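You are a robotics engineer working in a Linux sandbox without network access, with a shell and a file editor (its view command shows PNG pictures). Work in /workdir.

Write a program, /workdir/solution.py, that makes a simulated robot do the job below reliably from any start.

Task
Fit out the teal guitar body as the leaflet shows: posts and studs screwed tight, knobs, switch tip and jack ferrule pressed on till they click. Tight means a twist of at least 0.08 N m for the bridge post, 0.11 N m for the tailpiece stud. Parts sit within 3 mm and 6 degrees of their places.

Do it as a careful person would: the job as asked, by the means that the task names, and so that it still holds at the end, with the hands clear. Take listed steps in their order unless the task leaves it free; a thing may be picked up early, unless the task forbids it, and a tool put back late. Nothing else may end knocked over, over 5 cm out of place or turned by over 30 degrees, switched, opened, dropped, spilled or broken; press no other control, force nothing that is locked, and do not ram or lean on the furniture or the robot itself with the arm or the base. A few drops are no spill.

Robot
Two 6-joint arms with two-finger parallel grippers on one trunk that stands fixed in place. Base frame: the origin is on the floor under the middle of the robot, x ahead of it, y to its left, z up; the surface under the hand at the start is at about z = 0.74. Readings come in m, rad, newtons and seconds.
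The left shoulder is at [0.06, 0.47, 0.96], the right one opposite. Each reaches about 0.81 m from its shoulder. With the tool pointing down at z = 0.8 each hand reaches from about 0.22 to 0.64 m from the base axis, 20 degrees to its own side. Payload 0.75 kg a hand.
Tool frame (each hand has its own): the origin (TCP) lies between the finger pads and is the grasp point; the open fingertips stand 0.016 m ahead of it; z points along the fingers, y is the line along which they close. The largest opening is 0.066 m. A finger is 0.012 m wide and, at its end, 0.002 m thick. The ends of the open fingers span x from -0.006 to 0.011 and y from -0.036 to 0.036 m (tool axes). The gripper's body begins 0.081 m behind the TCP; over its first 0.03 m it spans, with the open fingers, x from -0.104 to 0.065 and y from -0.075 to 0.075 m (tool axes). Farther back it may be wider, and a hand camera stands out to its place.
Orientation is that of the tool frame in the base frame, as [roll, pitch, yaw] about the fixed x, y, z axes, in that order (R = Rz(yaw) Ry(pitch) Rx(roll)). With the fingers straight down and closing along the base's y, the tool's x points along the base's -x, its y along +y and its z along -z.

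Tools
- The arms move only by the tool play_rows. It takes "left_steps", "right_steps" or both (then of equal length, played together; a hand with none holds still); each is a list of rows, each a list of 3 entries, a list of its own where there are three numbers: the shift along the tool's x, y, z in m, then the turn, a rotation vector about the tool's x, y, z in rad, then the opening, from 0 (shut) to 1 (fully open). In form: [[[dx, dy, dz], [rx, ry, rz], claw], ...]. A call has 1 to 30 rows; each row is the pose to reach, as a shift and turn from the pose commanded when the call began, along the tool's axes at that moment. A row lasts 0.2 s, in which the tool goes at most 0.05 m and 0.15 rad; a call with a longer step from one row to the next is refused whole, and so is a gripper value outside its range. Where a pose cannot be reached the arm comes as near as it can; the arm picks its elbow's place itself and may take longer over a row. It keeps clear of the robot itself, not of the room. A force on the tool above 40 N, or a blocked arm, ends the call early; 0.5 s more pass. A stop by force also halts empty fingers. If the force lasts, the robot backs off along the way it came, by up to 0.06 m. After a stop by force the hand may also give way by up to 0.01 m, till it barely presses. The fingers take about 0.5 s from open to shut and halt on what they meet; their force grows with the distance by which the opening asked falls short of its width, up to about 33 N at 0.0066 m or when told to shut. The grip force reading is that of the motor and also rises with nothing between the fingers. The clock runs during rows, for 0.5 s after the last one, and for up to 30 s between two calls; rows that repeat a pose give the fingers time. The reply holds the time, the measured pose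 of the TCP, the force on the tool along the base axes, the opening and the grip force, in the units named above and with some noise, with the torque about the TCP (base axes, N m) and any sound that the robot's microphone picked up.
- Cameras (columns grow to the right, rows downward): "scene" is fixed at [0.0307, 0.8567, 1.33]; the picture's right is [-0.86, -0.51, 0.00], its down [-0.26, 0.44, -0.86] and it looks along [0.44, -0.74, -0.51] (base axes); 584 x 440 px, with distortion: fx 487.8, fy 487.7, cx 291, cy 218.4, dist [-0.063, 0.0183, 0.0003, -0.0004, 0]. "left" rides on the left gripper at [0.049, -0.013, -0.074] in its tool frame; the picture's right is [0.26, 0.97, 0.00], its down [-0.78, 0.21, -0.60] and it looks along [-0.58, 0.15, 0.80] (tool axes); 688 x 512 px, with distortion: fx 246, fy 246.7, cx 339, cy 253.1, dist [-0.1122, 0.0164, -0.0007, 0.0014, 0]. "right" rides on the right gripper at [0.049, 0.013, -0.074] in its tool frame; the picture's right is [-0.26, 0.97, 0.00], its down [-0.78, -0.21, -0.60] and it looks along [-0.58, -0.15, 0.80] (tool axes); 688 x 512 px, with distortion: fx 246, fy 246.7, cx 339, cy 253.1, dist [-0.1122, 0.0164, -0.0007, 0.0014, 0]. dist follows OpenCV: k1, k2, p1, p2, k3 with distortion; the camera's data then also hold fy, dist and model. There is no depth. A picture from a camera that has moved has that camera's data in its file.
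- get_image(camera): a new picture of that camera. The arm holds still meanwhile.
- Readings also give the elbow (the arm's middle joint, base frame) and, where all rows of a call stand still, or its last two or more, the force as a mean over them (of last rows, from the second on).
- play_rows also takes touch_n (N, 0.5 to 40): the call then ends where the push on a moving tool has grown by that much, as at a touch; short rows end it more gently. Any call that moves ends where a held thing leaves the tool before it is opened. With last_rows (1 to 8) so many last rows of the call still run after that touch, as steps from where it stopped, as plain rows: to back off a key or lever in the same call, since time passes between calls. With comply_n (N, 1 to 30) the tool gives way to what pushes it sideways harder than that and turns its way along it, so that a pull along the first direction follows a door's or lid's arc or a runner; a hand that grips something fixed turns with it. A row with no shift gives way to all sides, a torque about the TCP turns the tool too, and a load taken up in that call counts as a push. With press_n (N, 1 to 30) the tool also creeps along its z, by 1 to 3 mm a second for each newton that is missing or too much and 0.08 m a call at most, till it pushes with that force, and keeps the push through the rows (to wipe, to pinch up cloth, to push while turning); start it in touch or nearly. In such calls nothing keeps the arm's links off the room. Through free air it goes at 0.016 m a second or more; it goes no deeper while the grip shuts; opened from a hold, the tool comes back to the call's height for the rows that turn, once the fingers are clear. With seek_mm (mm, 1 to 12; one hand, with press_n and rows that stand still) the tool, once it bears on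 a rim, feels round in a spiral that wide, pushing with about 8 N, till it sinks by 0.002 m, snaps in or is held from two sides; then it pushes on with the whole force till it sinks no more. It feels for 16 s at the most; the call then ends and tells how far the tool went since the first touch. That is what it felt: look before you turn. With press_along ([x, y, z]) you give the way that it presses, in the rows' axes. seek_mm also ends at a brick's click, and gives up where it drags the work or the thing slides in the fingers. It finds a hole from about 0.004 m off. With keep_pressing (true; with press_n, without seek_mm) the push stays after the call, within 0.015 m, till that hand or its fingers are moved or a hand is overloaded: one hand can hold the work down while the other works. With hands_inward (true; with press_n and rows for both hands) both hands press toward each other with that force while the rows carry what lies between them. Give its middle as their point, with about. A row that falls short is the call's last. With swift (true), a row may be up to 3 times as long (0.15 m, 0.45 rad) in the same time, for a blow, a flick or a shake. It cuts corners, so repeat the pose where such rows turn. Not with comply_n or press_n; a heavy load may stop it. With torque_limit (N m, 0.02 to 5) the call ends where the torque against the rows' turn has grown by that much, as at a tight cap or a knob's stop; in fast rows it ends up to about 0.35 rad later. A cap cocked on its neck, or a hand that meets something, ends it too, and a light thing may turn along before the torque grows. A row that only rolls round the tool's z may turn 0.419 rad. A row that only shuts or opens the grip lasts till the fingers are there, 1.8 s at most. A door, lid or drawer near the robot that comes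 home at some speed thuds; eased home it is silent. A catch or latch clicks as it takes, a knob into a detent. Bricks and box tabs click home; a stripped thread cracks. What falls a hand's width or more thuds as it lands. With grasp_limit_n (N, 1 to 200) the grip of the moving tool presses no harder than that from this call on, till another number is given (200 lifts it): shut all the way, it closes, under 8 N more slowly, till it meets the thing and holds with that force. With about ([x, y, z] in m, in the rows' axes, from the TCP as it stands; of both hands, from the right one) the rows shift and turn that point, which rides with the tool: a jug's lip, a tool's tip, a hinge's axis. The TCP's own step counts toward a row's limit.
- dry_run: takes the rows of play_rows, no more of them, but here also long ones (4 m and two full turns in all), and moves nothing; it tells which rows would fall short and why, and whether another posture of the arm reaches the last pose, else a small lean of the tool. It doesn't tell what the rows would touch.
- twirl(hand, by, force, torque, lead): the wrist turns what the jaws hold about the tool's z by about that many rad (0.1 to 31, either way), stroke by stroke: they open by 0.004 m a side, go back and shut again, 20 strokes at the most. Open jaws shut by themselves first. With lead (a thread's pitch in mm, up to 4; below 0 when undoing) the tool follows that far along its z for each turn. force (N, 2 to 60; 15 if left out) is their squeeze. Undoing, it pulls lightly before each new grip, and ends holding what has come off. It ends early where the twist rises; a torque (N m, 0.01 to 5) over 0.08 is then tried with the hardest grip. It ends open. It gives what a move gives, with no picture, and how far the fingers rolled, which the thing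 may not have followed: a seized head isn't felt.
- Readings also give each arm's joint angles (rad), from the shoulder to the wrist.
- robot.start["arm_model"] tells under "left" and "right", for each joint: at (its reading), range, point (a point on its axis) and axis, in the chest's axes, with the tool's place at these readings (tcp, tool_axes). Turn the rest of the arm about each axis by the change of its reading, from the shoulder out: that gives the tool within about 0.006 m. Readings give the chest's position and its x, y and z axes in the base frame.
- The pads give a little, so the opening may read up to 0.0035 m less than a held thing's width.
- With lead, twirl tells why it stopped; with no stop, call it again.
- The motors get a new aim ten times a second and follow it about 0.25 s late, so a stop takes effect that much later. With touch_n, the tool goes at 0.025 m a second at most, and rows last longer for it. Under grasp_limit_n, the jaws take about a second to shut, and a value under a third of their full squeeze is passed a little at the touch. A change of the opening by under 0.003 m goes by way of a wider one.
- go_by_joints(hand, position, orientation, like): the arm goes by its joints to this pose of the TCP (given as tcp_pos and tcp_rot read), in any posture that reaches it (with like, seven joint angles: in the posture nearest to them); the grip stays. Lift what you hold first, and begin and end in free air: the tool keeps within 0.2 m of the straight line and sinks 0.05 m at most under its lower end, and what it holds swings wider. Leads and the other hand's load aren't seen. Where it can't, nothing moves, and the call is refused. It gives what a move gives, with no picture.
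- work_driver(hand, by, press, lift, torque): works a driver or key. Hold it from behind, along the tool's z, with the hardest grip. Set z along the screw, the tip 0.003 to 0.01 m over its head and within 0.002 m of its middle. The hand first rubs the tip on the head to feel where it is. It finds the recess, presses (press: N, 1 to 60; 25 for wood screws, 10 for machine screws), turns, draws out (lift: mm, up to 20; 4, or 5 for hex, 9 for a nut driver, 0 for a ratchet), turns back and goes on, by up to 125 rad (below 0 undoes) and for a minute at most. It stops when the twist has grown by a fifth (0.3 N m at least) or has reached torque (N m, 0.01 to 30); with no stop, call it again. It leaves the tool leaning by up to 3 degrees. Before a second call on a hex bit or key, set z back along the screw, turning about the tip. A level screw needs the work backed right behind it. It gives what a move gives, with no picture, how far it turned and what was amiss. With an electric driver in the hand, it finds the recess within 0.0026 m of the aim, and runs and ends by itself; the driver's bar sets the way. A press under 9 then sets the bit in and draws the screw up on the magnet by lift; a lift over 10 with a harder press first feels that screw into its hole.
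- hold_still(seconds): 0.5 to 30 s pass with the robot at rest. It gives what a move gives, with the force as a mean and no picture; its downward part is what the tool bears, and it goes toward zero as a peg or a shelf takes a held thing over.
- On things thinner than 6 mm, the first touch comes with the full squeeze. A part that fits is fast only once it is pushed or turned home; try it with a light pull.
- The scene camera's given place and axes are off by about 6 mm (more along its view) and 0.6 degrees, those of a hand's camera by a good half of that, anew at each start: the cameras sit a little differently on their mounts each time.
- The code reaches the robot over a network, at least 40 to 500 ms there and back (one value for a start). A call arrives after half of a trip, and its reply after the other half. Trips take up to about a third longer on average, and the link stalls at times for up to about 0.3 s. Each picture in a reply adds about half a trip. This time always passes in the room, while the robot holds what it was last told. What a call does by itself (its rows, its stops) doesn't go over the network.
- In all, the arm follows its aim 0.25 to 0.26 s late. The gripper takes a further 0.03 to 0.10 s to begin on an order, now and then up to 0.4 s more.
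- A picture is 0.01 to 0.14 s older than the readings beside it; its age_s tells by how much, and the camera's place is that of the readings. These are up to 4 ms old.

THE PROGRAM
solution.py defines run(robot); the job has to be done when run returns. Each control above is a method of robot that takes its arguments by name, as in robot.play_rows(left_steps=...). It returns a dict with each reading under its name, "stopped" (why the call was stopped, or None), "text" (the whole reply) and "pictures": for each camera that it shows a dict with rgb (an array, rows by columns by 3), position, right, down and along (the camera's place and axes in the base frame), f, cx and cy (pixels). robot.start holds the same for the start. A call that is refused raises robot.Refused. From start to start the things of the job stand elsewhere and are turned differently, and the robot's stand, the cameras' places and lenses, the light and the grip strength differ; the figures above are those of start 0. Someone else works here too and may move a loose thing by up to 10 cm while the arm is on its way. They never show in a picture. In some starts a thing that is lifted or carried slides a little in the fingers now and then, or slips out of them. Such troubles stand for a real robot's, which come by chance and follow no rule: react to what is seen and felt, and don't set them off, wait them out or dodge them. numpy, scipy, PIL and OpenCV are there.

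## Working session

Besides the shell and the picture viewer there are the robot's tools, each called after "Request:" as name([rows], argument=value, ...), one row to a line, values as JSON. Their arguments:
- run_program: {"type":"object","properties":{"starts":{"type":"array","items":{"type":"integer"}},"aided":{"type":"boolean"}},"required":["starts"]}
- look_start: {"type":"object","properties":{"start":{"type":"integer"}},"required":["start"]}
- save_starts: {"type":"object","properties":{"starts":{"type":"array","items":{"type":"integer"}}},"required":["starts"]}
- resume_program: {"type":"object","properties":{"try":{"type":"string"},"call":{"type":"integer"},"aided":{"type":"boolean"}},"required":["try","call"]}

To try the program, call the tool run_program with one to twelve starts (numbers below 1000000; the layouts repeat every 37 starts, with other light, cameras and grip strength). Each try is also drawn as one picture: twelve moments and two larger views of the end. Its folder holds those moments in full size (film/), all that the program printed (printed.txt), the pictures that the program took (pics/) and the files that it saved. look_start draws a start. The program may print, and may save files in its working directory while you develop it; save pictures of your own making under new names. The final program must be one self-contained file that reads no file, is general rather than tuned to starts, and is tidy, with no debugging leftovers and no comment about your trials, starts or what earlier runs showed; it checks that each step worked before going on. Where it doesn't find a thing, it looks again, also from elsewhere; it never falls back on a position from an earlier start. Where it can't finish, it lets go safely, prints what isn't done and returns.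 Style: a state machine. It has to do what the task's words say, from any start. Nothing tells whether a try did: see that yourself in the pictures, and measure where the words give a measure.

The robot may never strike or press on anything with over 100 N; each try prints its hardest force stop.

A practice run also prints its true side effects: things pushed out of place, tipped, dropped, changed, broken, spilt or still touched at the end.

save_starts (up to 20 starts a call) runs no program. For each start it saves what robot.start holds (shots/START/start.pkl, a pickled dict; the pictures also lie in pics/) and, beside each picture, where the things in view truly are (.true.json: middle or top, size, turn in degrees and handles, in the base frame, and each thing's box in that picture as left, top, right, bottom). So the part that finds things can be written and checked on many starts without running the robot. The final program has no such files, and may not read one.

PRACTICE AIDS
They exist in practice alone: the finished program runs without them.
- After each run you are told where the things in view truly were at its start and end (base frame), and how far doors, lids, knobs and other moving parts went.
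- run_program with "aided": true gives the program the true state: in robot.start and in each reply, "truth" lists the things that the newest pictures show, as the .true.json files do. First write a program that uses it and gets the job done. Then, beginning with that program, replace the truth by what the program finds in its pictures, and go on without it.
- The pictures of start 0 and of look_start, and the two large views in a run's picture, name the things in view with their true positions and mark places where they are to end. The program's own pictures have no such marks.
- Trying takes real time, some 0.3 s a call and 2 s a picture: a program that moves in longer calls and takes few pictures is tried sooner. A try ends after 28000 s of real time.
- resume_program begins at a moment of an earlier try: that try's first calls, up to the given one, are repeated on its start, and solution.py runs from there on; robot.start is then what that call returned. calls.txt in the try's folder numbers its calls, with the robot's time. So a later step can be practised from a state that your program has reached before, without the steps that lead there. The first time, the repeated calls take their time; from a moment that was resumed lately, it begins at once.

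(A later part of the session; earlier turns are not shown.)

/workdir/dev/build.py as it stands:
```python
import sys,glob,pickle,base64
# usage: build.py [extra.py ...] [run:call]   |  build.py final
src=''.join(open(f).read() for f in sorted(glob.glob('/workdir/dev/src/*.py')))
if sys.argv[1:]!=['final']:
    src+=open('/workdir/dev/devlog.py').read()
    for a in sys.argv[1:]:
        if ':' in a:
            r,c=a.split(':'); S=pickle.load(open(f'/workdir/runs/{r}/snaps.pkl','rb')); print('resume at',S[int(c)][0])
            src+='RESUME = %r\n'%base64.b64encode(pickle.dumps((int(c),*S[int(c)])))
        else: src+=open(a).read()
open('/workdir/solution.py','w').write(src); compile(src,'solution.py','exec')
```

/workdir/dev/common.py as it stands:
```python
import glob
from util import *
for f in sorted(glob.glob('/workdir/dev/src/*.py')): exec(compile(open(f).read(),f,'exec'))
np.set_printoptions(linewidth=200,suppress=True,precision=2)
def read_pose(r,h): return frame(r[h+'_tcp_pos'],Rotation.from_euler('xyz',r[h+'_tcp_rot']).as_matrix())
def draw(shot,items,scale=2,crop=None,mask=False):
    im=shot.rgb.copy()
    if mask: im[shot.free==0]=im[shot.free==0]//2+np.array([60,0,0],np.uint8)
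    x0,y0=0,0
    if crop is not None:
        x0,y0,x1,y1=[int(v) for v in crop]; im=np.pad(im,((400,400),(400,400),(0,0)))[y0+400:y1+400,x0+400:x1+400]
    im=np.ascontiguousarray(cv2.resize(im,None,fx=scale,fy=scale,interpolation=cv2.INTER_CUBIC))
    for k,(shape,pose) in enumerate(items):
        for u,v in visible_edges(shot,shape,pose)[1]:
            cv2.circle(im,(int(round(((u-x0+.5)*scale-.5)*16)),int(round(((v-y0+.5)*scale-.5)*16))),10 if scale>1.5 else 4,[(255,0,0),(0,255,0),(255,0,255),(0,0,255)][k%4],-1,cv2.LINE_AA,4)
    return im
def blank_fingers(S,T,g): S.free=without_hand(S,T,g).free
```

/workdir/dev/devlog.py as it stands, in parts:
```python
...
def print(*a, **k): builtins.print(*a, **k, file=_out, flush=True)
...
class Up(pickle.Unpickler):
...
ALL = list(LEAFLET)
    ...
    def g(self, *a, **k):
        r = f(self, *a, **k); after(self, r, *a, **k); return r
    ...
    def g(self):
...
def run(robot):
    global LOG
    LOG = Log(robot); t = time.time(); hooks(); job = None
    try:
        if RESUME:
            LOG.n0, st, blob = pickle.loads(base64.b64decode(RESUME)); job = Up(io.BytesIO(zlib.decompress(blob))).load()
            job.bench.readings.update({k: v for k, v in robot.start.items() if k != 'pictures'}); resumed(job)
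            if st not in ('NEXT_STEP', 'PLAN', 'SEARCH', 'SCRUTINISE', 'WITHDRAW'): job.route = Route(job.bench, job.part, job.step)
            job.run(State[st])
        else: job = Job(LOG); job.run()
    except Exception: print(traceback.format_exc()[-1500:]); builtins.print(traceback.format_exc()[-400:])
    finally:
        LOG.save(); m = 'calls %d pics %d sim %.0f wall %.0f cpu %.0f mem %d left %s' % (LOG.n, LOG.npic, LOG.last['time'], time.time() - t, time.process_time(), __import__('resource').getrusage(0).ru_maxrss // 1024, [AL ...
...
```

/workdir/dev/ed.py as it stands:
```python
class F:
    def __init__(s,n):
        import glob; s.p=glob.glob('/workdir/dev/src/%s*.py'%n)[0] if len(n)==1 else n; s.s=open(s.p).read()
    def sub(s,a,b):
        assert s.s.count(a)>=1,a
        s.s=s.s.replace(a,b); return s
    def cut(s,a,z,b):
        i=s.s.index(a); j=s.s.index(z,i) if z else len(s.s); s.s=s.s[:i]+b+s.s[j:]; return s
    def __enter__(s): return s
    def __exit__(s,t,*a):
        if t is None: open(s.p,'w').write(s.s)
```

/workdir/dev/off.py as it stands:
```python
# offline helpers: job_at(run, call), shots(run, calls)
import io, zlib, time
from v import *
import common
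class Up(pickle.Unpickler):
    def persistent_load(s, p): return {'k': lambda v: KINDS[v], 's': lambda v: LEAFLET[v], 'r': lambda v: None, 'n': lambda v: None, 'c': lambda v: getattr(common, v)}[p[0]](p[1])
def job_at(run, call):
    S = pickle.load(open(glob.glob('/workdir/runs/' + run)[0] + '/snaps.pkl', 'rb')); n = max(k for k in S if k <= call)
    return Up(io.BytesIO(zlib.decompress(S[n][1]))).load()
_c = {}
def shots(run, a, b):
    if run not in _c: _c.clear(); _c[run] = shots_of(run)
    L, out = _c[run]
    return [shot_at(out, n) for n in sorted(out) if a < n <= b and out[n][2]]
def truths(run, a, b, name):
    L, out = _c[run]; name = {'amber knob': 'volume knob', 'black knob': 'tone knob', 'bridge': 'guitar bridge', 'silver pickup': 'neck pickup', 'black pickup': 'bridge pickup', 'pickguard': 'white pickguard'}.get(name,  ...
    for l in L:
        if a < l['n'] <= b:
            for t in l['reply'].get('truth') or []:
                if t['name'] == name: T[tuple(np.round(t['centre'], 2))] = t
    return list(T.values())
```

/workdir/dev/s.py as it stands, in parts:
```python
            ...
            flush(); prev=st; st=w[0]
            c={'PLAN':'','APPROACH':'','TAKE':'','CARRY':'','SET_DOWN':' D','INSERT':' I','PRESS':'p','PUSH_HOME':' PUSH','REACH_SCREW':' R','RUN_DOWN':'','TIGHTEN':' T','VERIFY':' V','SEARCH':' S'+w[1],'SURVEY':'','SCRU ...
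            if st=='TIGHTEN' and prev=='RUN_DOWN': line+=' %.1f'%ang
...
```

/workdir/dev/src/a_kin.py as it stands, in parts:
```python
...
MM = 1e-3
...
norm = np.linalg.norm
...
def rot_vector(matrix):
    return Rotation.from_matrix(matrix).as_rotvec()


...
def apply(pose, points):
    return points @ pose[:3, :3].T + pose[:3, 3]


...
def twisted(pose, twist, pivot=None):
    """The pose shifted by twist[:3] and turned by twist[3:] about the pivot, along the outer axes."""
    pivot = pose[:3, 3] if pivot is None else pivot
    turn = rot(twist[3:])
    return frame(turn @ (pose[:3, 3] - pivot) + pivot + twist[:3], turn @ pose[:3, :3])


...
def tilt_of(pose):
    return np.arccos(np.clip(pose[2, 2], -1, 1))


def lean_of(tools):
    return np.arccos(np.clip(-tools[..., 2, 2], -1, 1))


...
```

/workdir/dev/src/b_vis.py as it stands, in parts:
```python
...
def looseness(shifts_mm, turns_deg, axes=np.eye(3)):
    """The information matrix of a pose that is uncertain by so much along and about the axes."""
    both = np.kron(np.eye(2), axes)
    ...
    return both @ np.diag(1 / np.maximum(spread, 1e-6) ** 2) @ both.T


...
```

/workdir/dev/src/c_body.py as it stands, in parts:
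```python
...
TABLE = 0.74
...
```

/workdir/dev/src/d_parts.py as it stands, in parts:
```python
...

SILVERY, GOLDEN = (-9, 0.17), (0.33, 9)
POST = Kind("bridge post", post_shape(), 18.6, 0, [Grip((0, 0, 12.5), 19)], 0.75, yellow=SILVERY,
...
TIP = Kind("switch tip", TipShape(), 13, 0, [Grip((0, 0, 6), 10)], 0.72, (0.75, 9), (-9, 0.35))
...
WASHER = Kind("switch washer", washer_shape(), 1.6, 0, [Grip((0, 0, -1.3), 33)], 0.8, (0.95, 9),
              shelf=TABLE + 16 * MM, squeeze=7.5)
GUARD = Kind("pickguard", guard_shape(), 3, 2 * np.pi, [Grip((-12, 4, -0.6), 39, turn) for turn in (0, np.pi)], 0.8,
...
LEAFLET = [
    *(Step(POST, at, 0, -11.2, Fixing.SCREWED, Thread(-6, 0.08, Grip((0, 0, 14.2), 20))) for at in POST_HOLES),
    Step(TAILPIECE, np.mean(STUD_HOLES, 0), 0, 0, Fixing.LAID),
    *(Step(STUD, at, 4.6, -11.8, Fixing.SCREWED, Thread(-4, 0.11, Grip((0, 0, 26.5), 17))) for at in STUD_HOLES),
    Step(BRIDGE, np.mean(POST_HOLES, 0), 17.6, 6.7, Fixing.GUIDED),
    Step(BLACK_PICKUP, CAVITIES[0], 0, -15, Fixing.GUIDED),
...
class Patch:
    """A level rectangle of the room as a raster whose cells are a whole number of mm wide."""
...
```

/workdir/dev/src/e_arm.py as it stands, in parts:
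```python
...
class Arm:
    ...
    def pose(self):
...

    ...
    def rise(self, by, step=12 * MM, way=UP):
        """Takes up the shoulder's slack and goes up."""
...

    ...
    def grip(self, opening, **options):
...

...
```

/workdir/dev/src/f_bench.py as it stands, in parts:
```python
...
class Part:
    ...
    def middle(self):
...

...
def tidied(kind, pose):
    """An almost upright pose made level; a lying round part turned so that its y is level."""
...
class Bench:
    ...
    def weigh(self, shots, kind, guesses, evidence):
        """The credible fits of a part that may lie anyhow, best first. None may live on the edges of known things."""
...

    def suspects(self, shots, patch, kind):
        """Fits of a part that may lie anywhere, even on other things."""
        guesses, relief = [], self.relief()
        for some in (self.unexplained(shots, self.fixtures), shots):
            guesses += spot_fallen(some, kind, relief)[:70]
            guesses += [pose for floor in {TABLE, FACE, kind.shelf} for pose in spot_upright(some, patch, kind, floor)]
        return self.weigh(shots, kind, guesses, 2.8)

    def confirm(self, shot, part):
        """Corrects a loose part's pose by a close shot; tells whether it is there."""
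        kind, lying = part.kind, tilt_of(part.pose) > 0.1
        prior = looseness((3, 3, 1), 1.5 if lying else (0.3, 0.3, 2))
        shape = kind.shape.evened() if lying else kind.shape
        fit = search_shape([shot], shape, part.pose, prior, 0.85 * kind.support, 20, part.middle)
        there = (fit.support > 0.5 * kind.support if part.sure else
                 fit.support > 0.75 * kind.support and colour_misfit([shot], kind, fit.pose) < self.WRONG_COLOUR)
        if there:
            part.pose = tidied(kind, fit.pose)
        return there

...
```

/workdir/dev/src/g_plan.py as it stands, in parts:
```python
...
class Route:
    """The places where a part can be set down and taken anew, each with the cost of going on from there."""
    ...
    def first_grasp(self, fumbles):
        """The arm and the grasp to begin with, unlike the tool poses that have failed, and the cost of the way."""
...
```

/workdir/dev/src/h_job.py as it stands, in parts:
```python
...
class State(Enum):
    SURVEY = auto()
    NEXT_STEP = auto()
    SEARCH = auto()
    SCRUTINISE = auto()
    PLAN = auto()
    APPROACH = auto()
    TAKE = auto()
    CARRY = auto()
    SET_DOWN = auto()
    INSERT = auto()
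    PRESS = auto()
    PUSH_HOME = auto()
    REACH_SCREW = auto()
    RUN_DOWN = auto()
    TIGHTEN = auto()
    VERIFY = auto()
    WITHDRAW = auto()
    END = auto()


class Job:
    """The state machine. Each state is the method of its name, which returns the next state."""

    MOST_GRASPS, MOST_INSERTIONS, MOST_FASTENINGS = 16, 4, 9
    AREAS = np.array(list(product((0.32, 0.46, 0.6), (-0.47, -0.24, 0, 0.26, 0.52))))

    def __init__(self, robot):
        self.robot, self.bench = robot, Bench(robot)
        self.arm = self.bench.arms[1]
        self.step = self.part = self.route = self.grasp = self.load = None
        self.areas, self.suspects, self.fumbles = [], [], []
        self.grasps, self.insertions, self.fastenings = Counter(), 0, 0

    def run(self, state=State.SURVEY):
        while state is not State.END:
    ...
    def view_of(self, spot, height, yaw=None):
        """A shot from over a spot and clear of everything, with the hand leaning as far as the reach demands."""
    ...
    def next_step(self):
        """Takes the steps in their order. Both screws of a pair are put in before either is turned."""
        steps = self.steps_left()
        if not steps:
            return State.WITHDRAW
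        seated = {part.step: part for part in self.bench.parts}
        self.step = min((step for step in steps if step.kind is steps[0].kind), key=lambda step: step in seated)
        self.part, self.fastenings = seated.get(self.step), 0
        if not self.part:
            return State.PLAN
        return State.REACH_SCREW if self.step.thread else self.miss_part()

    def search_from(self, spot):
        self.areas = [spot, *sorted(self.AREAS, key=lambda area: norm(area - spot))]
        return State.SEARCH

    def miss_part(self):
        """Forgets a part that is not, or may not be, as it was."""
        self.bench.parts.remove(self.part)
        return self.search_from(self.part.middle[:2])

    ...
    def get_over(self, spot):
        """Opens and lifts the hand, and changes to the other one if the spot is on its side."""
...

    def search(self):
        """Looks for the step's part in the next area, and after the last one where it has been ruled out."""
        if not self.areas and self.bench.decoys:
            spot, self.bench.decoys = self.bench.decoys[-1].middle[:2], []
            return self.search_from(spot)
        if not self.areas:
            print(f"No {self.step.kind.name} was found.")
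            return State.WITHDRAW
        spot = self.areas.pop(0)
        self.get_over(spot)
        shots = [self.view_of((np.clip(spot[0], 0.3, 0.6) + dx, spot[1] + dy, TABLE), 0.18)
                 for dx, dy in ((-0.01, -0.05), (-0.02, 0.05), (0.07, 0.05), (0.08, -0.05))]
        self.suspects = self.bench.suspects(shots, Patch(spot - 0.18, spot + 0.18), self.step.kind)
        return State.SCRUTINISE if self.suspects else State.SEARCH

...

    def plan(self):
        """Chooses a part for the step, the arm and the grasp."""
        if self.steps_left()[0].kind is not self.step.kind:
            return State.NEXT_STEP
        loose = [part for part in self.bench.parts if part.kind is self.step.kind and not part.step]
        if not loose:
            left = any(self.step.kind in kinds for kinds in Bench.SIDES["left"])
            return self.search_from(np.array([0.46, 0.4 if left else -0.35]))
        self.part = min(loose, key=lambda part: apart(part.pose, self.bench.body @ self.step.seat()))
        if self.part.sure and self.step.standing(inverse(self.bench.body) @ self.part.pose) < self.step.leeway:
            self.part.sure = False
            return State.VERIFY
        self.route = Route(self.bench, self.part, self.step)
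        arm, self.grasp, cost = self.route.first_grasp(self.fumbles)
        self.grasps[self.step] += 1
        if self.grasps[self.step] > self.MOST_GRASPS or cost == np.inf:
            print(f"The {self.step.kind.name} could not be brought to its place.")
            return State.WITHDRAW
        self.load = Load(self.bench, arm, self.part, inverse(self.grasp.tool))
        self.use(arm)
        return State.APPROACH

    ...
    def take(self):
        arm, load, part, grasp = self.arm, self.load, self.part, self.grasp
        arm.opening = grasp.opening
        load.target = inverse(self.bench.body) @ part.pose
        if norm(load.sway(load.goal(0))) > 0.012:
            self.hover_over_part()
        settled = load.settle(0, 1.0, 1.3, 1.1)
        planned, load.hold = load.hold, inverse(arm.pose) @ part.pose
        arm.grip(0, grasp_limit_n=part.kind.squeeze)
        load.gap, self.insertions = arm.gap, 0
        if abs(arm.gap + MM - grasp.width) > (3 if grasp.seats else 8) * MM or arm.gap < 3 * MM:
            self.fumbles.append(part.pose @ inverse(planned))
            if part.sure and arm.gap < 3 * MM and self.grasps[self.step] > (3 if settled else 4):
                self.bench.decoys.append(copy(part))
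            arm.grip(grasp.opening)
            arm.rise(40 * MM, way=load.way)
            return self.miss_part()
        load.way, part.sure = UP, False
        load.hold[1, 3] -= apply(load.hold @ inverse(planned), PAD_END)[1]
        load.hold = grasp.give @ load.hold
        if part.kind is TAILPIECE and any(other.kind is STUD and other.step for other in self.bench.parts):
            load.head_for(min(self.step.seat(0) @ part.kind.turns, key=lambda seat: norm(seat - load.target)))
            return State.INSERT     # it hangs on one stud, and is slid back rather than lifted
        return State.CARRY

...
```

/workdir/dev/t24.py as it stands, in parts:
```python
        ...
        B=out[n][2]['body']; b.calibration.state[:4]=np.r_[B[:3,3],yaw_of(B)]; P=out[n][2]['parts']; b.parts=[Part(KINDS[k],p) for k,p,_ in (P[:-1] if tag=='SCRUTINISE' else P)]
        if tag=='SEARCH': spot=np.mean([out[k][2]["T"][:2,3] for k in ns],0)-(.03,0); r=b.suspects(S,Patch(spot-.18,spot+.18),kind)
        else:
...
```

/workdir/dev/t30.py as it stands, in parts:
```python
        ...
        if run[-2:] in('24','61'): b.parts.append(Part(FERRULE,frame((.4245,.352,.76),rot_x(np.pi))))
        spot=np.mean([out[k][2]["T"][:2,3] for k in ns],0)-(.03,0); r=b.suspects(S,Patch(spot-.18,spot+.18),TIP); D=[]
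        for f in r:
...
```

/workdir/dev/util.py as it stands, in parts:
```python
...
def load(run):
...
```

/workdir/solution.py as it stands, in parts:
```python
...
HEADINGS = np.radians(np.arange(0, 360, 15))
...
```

```bash
cd /workdir/dev; ls /workdir/shots | wc -l; cat > t31.py <<'EOF'
# how far out the parts lie in the saved starts
import json,glob,numpy as np
R=[]
for d in glob.glob('/workdir/shots/*'):
    s=int(d.split('/')[-1]); T={}
    for f in glob.glob(d+'/**/*.true.json',recursive=True):
        j=json.load(open(f)); j=j if isinstance(j,list) else j.get('things',j)
        for t in j: T[t['name'],tuple(np.round(t['centre'],2))]=t
    for (n,_),t in T.items():
        c=np.array(t['centre'][:2]); v=c-(.06,.47*np.sign(c[1])); r=np.linalg.norm(v)
        R.append((round(r,3),n,s,int((t['yaw']-np.degrees(np.arctan2(v[1],v[0])))%180),c.round(3).tolist()))
print(len({r[2]%37 for r in R}))
for r in sorted(R)[::-1][:45]: print(r)
EOF
python3 t31.py
cat > t32.py <<'EOF'
from off import *
j=job_at('030_start32',48); b=j.bench
for i in (2,5,6,7,8):
    st=LEAFLET[i]; p=[p for p in b.parts if p.kind is st.kind][0]; t=time.time(); R=Route(b,p,st); a,g,c=R.first_grasp([])
    print(st.kind.name,p.pose[:3,3],a.name,'cost %.1f gcost %.1f lean %.0f open %.0f'%(c,g.cost,np.degrees(lean_of(g.tool)),g.opening/MM),np.degrees(rot_vector(g.give[:3,:3])),len(R.grasps),'%.1fs'%(time.time()-t))
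EOF
python3 t32.py
```

```text
12
12
(np.float64(0.715), 'tone knob', 0, 131, [0.755, 0.3])
(np.float64(0.709), 'pickup ring', 7, 8, [0.743, -0.279])
(np.float64(0.698), 'tone knob', 7, 23, [0.739, 0.309])
(np.float64(0.69), 'bridge pickup', 5, 123, [0.723, -0.279])
(np.float64(0.682), 'bridge pickup', 9, 79, [0.699, -0.231])
(np.float64(0.681), 'pickup ring', 4, 40, [0.72, -0.303])
(np.float64(0.679), 'tone knob', 10, 175, [0.712, 0.281])
(np.float64(0.674), 'pickup ring', 10, 158, [0.705, -0.275])
(np.float64(0.67), 'tailpiece stud', 3, 7, [0.73, -0.455])
(np.float64(0.659), 'tailpiece', 6, 115, [0.719, -0.456])
(np.float64(0.658), 'bridge post', 1, 109, [0.681, -0.251])
(np.float64(0.655), 'tone knob', 11, 58, [0.689, 0.286])
(np.float64(0.65), 'pickup ring', 3, 68, [0.681, -0.279])
(np.float64(0.648), 'bridge pickup', 10, 179, [0.702, -0.38])
(np.float64(0.64), 'neck pickup', 0, 67, [0.672, -0.282])
(np.float64(0.638), 'pickup ring', 2, 144, [0.676, -0.304])
(np.float64(0.632), 'bridge post', 6, 75, [0.652, -0.249])
(np.float64(0.625), 'tailpiece stud', 1, 134, [0.684, -0.434])
(np.float64(0.618), 'tailpiece', 9, 43, [0.667, -0.354])
(np.float64(0.617), 'tone knob', 6, 0, [0.676, 0.427])
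(np.float64(0.616), 'bridge post', 9, 20, [0.623, -0.22])
(np.float64(0.613), 'tailpiece', 11, 156, [0.669, -0.399])
(np.float64(0.609), 'tone knob', 10, 66, [0.657, 0.348])
(np.float64(0.605), 'bridge post', 2, 95, [0.629, -0.263])
(np.float64(0.602), 'pickup ring', 0, 169, [0.66, -0.418])
(np.float64(0.599), 'tailpiece', 4, 86, [0.658, -0.432])
(np.float64(0.597), 'volume knob', 1, 102, [0.638, 0.322])
(np.float64(0.594), 'bridge post', 3, 82, [0.637, -0.331])
(np.float64(0.592), 'bridge post', 1, 166, [0.643, -0.366])
(np.float64(0.585), 'tailpiece stud', 7, 122, [0.629, -0.332])
(np.float64(0.575), 'white pickguard', 11, 85, [0.634, 0.442])
(np.float64(0.572), 'switch tip', 2, 110, [0.631, 0.432])
(np.float64(0.569), 'tailpiece', 8, 149, [0.625, -0.539])
(np.float64(0.541), 'white pickguard', 3, 108, [0.576, 0.306])
(np.float64(0.541), 'bridge post', 7, 101, [0.601, -0.493])
(np.float64(0.539), 'neck pickup', 2, 56, [0.491, -0.147])
(np.float64(0.534), 'pickup ring', 1, 120, [0.594, -0.491])
(np.float64(0.533), 'white pickguard', 8, 105, [0.573, 0.325])
(np.float64(0.531), 'pickup ring', 2, 8, [0.583, -0.377])
(np.float64(0.53), 'white pickguard', 5, 93, [0.589, 0.431])
(np.float64(0.53), 'white pickguard', 0, 106, [0.581, 0.375])
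(np.float64(0.528), 'bridge post', 11, 140, [0.498, -0.175])
(np.float64(0.523), 'white pickguard', 4, 102, [0.568, 0.344])
(np.float64(0.522), 'white pickguard', 7, 100, [0.573, 0.374])
(np.float64(0.522), 'white pickguard', 6, 102, [0.569, 0.353])
tailpiece [ 0.71 -0.39  0.74] right cost 17.2 gcost 8.6 lean 32 open 55 [ 23.32   0.   -37.31] 849 4.3s
bridge [ 0.4  -0.46  0.74] right cost 4.4 gcost 0.0 lean 0 open 25 [0. 0. 0.] 1623 3.7s
black pickup [ 0.39 -0.35  0.74] right cost 3.2 gcost 1.1 lean 20 open 49 [0. 0. 0.] 1857 4.0s
silver pickup [ 0.51 -0.46  0.74] right cost 0.2 gcost 0.0 lean 4 open 49 [0. 0. 0.] 1857 4.5s
pickup ring [ 0.46 -0.24  0.74] right cost 3.2 gcost 0.0 lean 24 open 58 [0. 0. 0.] 829 5.1s
```

```bash
cd /workdir/dev; cat > /tmp/e.py <<'EOF'
from ed import *
with F('f') as f:
    f.sub('''    def suspects(self, shots, patch, kind):
        """Fits of a part that may lie anywhere, even on other things."""
        guesses, relief = [], self.relief()
''','''    def suspects(self, shots, spot, kind, evidence):
        """Fits of a part that may lie anywhere round a spot, even on other things."""
        guesses, relief, patch = [], self.relief(), Patch(spot - 0.18, spot + 0.18)
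''')
    f.sub('return self.weigh(shots, kind, guesses, 2.8)','return self.weigh(shots, kind, guesses, evidence)')
    f.sub('''        """Corrects a loose part's pose by a close shot; tells whether it is there."""
        kind, lying = part.kind, tilt_of(part.pose) > 0.1
        prior = looseness((3, 3, 1), 1.5 if lying else (0.3, 0.3, 2))
''','''        """Corrects a loose part's pose by a close shot; tells whether it is there. A flat sight can't tell heights."""
        kind, lying, sight = part.kind, tilt_of(part.pose) > 0.1, shot.camera[:3, 3] - part.middle
        prior = looseness((3, 3, 1), 1.5) if lying else looseness((3, 3, (sight[2] / norm(sight)) ** 2), (0.3, 0.3, 2))
''')
with F('h') as f:
    f.sub('''    SCRUTINISE = auto()
''','''    RECHECK = auto()
    SCRUTINISE = auto()
''')
    f.sub('''(-0.47, -0.24, 0, 0.26, 0.52))))
''','''(-0.47, -0.24, 0, 0.26, 0.52))))
    HINT, PROOF = 2.8, 3.6      # the evidence that makes a sighting worth a close look, and that makes it certain
''')
    f.sub('''        self.areas, self.suspects, self.fumbles = [], [], []
        self.grasps, self.insertions, self.fastenings = Counter(), 0, 0
''','''        self.last_seen, self.areas, self.lookalikes, self.suspects, self.fumbles = None, [], [], [], []
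        self.grasps, self.insertions, self.fastenings, self.rigour = Counter(), 0, 0, 1
''')
    f.sub('''        self.part, self.fastenings = seated.get(self.step), 0
''','''        self.part, self.fastenings, self.rigour = seated.get(self.step), 0, 1
''')
    f.sub('''        self.areas = [spot, *sorted(self.AREAS, key=lambda area: norm(area - spot))]
''','''        """Lines up where to look, nearest first: the areas of the table, and other loose parts of a like size."""
        kind, parts = self.step.kind, sorted(self.bench.parts, key=lambda part: norm(part.middle[:2] - spot))
        self.last_seen, self.areas = spot, [spot, *sorted(self.AREAS, key=lambda area: norm(area - spot))]
        self.lookalikes = [part for part in parts if not part.step and part.kind is not kind and part.kind.grips
                           and 0.4 < part.kind.radius / kind.radius < 2.5]
''')
    f.cut('    def search(self):','    def plan(self):','''    def close_shots(self, part):
        self.get_over(part.middle)
        return [self.view_of(part.middle, height, yaw) for height, yaw in ((0.11, None), (0.06, -1.3), (0.06, 1.3))]

    def search(self):
        """Looks for the step's part in the next area. After the last one it begins anew, and is easier to satisfy."""
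        if self.lookalikes and len(self.areas) < 0.6 * len(self.AREAS):
            return State.RECHECK
        if not self.areas and (self.bench.decoys or self.rigour == 1):
            self.bench.decoys, self.rigour = [], 0.7
            return self.search_from(self.last_seen)
        if not self.areas:
            print(f"No {self.step.kind.name} was found.")
            return State.WITHDRAW
        spot = self.areas.pop(0)
        self.get_over(spot)
        shots = [self.view_of((np.clip(spot[0], 0.3, 0.6) + dx, spot[1] + dy, TABLE), 0.18)
                 for dx, dy in ((-0.01, -0.05), (-0.02, 0.05), (0.07, 0.05), (0.08, -0.05))]
        self.suspects = self.bench.suspects(shots, spot, self.step.kind, self.HINT * self.rigour)
        return State.SCRUTINISE if self.suspects else State.SEARCH

    def recheck(self):
        """Looks closely whether what was taken for another part is in truth the one that is sought."""
        bench, kind, other = self.bench, self.step.kind, self.lookalikes.pop(0)
        shots = self.close_shots(other)
        bench.parts.remove(other)
        bar = max([self.PROOF, *(fit.evidence for fit in bench.weigh(shots, other.kind, [other.pose], 0))])
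        self.suspects = [fit for fit in bench.suspects(shots, other.middle[:2], kind, self.PROOF)
                         if fit.evidence > bar and norm(apply(fit.pose, kind.middle) - other.middle) < kind.radius]
        if self.suspects:
            return State.SCRUTINISE
        bench.parts.append(other)
        return State.SEARCH

    def scrutinise(self):
        """Looks at the likeliest suspect from close by and from three sides, to tell which way up it lies."""
        bench, kind = self.bench, self.step.kind
        part = Part(kind, tidied(kind, self.suspects[0].pose), sure=True)
        near = [norm(apply(fit.pose, kind.middle) - part.middle) < kind.radius + 10 * MM for fit in self.suspects]
        guesses = [fit.pose for fit, close in zip(self.suspects, near) if close][:25]
        guesses += [part.pose @ twisted(np.eye(4), np.eye(6)[4] * turn, kind.middle) for turn in HEADINGS[::2]]
        self.suspects = [fit for fit, close in zip(self.suspects, near) if not close][:10]
        bench.parts.append(part)
        shots = self.close_shots(part)
        bench.parts.remove(part)
        fits = bench.weigh(shots, kind, guesses, self.PROOF * self.rigour)
        if not fits:
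            return State.SCRUTINISE if self.suspects else State.SEARCH
        bench.parts.append(replace(part, pose=tidied(kind, fits[0].pose)))
        return State.PLAN

''')
    f.sub('''        self.grasps[self.step] += 1
        if self.grasps[self.step] > self.MOST_GRASPS or cost == np.inf:
            print(f"The {self.step.kind.name} could not be brought to its place.")
            return State.WITHDRAW
''','''        self.grasps[self.step] += 1 if cost < np.inf else 4
        if self.grasps[self.step] > self.MOST_GRASPS:
            print(f"The {self.step.kind.name} could not be brought to its place.")
            return State.WITHDRAW
        if cost == np.inf:
            return self.miss_part(doubted=True)
''')
    f.sub('''    def miss_part(self):
        """Forgets a part that is not, or may not be, as it was."""
        self.bench.parts.remove(self.part)
''','''    def miss_part(self, doubted=False):
        """Forgets a part that may not be as it was. One that is doubted in spite of a close look is ruled out."""
        self.bench.parts.remove(self.part)
        if doubted and self.part.sure:
            self.bench.decoys.append(self.part)
''')
    f.sub('''            if part.sure and arm.gap < 3 * MM and self.grasps[self.step] > (3 if settled else 4):
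                self.bench.decoys.append(copy(part))
''','')
    f.sub('''            arm.rise(40 * MM, way=load.way)
            return self.miss_part()
''','''            arm.rise(40 * MM, way=load.way)
            return self.miss_part(doubted=load.gap < 3 * MM and self.grasps[self.step] > (3 if settled else 4))
''')
with F('/workdir/dev/devlog.py') as f:
    f.sub("'SEARCH', 'SCRUTINISE', 'WITHDRAW'","'SEARCH', 'RECHECK', 'SCRUTINISE', 'WITHDRAW'")
for t in ('t24.py','t30.py'):
    with F('/workdir/dev/'+t) as f: f.sub('Patch(spot-.18,spot+.18),kind)' if t=='t24.py' else 'Patch(spot-.18,spot+.18),TIP)','spot,kind,2.8)' if t=='t24.py' else 'spot,TIP,2.8)')
with F('/workdir/dev/s.py') as f: f.sub("'SCRUTINISE':' SC'","'SCRUTINISE':' SC','RECHECK':' RC'")
EOF
PYTHONPATH=. python3 /tmp/e.py; grep -n "evidence" src/b_vis.py; sed -n '/^class Fit/,/^def search_shape/p' src/b_vis.py; grep -n "neck pickup" -m1 /workdir/runs/030_start32/printed.txt | cut -c1-200; python3 - <<'EOF'
import pickle
for s in (24,27,32):
    L=pickle.load(open('/workdir/runs/030_start%d/log.pkl'%s,'rb'))
    print(s,[t for l in L for t in l['reply'].get('truth') or [] if t['name']=='neck pickup'][0]['centre'])
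EOF
```

```text
207:    def evidence(self):
class Fit:
    pose: np.ndarray
    support: float = 0.0        # the share of the model's visible edges that the picture confirms
    length: float = 0.0         # the length of those visible edges in pixels
    information: np.ndarray = field(default_factory=lambda: np.zeros((6, 6)))

    @property
    def evidence(self):
        """How far the support stands out from chance."""
        return (self.support - 0.25) * np.sqrt(self.length)


def visible_edges(shot, shape, pose):
    """Points, pixels, normals, colour changes and weights of the edges that the shot should show."""
    table = shape.edges(apply(inverse(pose), shot.camera[:3, 3]))
    points = apply(pose, table[:, :3])
    pixels, normals, length = shot.contour(points, table[:, 3:6] @ pose[:3, :3].T)
    keep = shot.shows(pixels)
    cells = np.unique(pixels // 3 @ (1, 4096), return_inverse=True)[1]
    crowding = np.maximum(1, np.bincount(cells, np.minimum(length, 2))[cells] / 4.5)
    weights = table[:, 9] * np.minimum(length, 6) / crowding / 4
    return points[keep], pixels[keep], normals[keep], table[keep, 6:9], weights[keep]


def fit_shape(shots, shape, pose, prior, reaches=(5, 3, 2, 1.5), pivot=None):
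    """Moves the shape onto the edges in the shots. The prior is the information about its first pose."""
    pivot = pose[:3, 3] if pivot is None else pivot
    twist, result = np.zeros(6), Fit(pose)
    for reach in reaches:
        now, rows = twisted(pose, twist, pivot), []
        for shot in shots:
            points, pixels, normals, changes, weights = visible_edges(shot, shape, now)
            if weights.sum() > 0.5:
                offsets, strength = shot.find_edges(pixels, normals, changes, reach)
                moved = shot.project(points[:, None] + np.eye(3) * 1e-5) - pixels[:, None]
                slope = (moved * normals[:, None]).sum(2) / 1e-5
                rows.append(np.c_[slope, np.cross(points - pivot - twist[:3], slope), offsets, weights, strength])
        if not rows:
            return Fit(pose)
        rows = np.concatenate(rows)
        slopes, offsets, weights = rows[:, :6], rows[:, 6], rows[:, 7]
        clear = rows[:, 8] ** 3 / (rows[:, 8] ** 3 + 5 ** 3)
        step, spread = np.zeros(6), 0.3 * reach
        for width in (4 * spread, 2 * spread, spread, spread):
            trust = weights * clear / (1 + ((offsets - slopes @ step) / width) ** 2) ** 1.5
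            information = (slopes.T * trust) @ slopes / spread ** 2
            step = np.linalg.solve(information + prior, (slopes.T * trust) @ offsets / spread ** 2 - prior @ twist)
        twist = twist + step
        confirmed = clear * np.exp(-((offsets - slopes @ step) / 0.9) ** 2)
        result = Fit(twisted(pose, twist, pivot), confirmed @ weights / weights.sum(), 4 * weights.sum(), information)
    return result


def search_shape(shots, shape, pose, prior, enough, tries=12, pivot=None):
24 [0.489, -0.503, 0.752]
27 [0.33, -0.268, 0.752]
32 [0.5, -0.461, 0.752]
```

```bash
cd /workdir/dev; cat > /tmp/e.py <<'EOF'
from ed import *
with F('h') as f:
    f.sub('''        arm.grip(0, grasp_limit_n=part.kind.squeeze)
        load.gap, self.insertions = arm.gap, 0
        if abs(arm.gap + MM - grasp.width) > (3 if grasp.seats else 8) * MM or arm.gap < 3 * MM:
''','''        leeway = (3 if grasp.seats else 8) * MM
        for squeeze in (GENTLE, part.kind.squeeze):     # what is barely caught would shoot out of a hard grip
            if arm.gap + MM > grasp.width - leeway:
                arm.grip(0, grasp_limit_n=squeeze)
        load.gap, self.insertions = arm.gap, 0
        if abs(arm.gap + MM - grasp.width) > leeway or arm.gap < 3 * MM:
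''')
with F('d') as f:
    f.sub('''SILVERY, GOLDEN =''','''GENTLE = 7.5    # a grip in N with which the fingers shut slowly
SILVERY, GOLDEN =''')
    f.sub('squeeze=7.5','squeeze=GENTLE')
EOF
PYTHONPATH=. python3 /tmp/e.py
cat > y25.py <<'EOF'
_sv = Job.survey
def survey(self):
    r = _sv(self)
    T = [t for l in LOG.L for t in l['reply'].get('truth') or [] if t['name'] == 'neck pickup'][0]['centre']
    K = {(.489, -.503): [11, 13, 14, 15], (.33, -.268): [11, 13], (.5, -.461): [2, 6]}
    keep = K[min(K, key=lambda p: norm(np.array(T[:2]) - p))]
    _left = Job.steps_left
    Job.steps_left = lambda s: [x for x in _left(s) if ALL.index(x) in keep]
    return r
Job.survey = survey
EOF
python3 build.py y25.py
```

```text
(no output)
```

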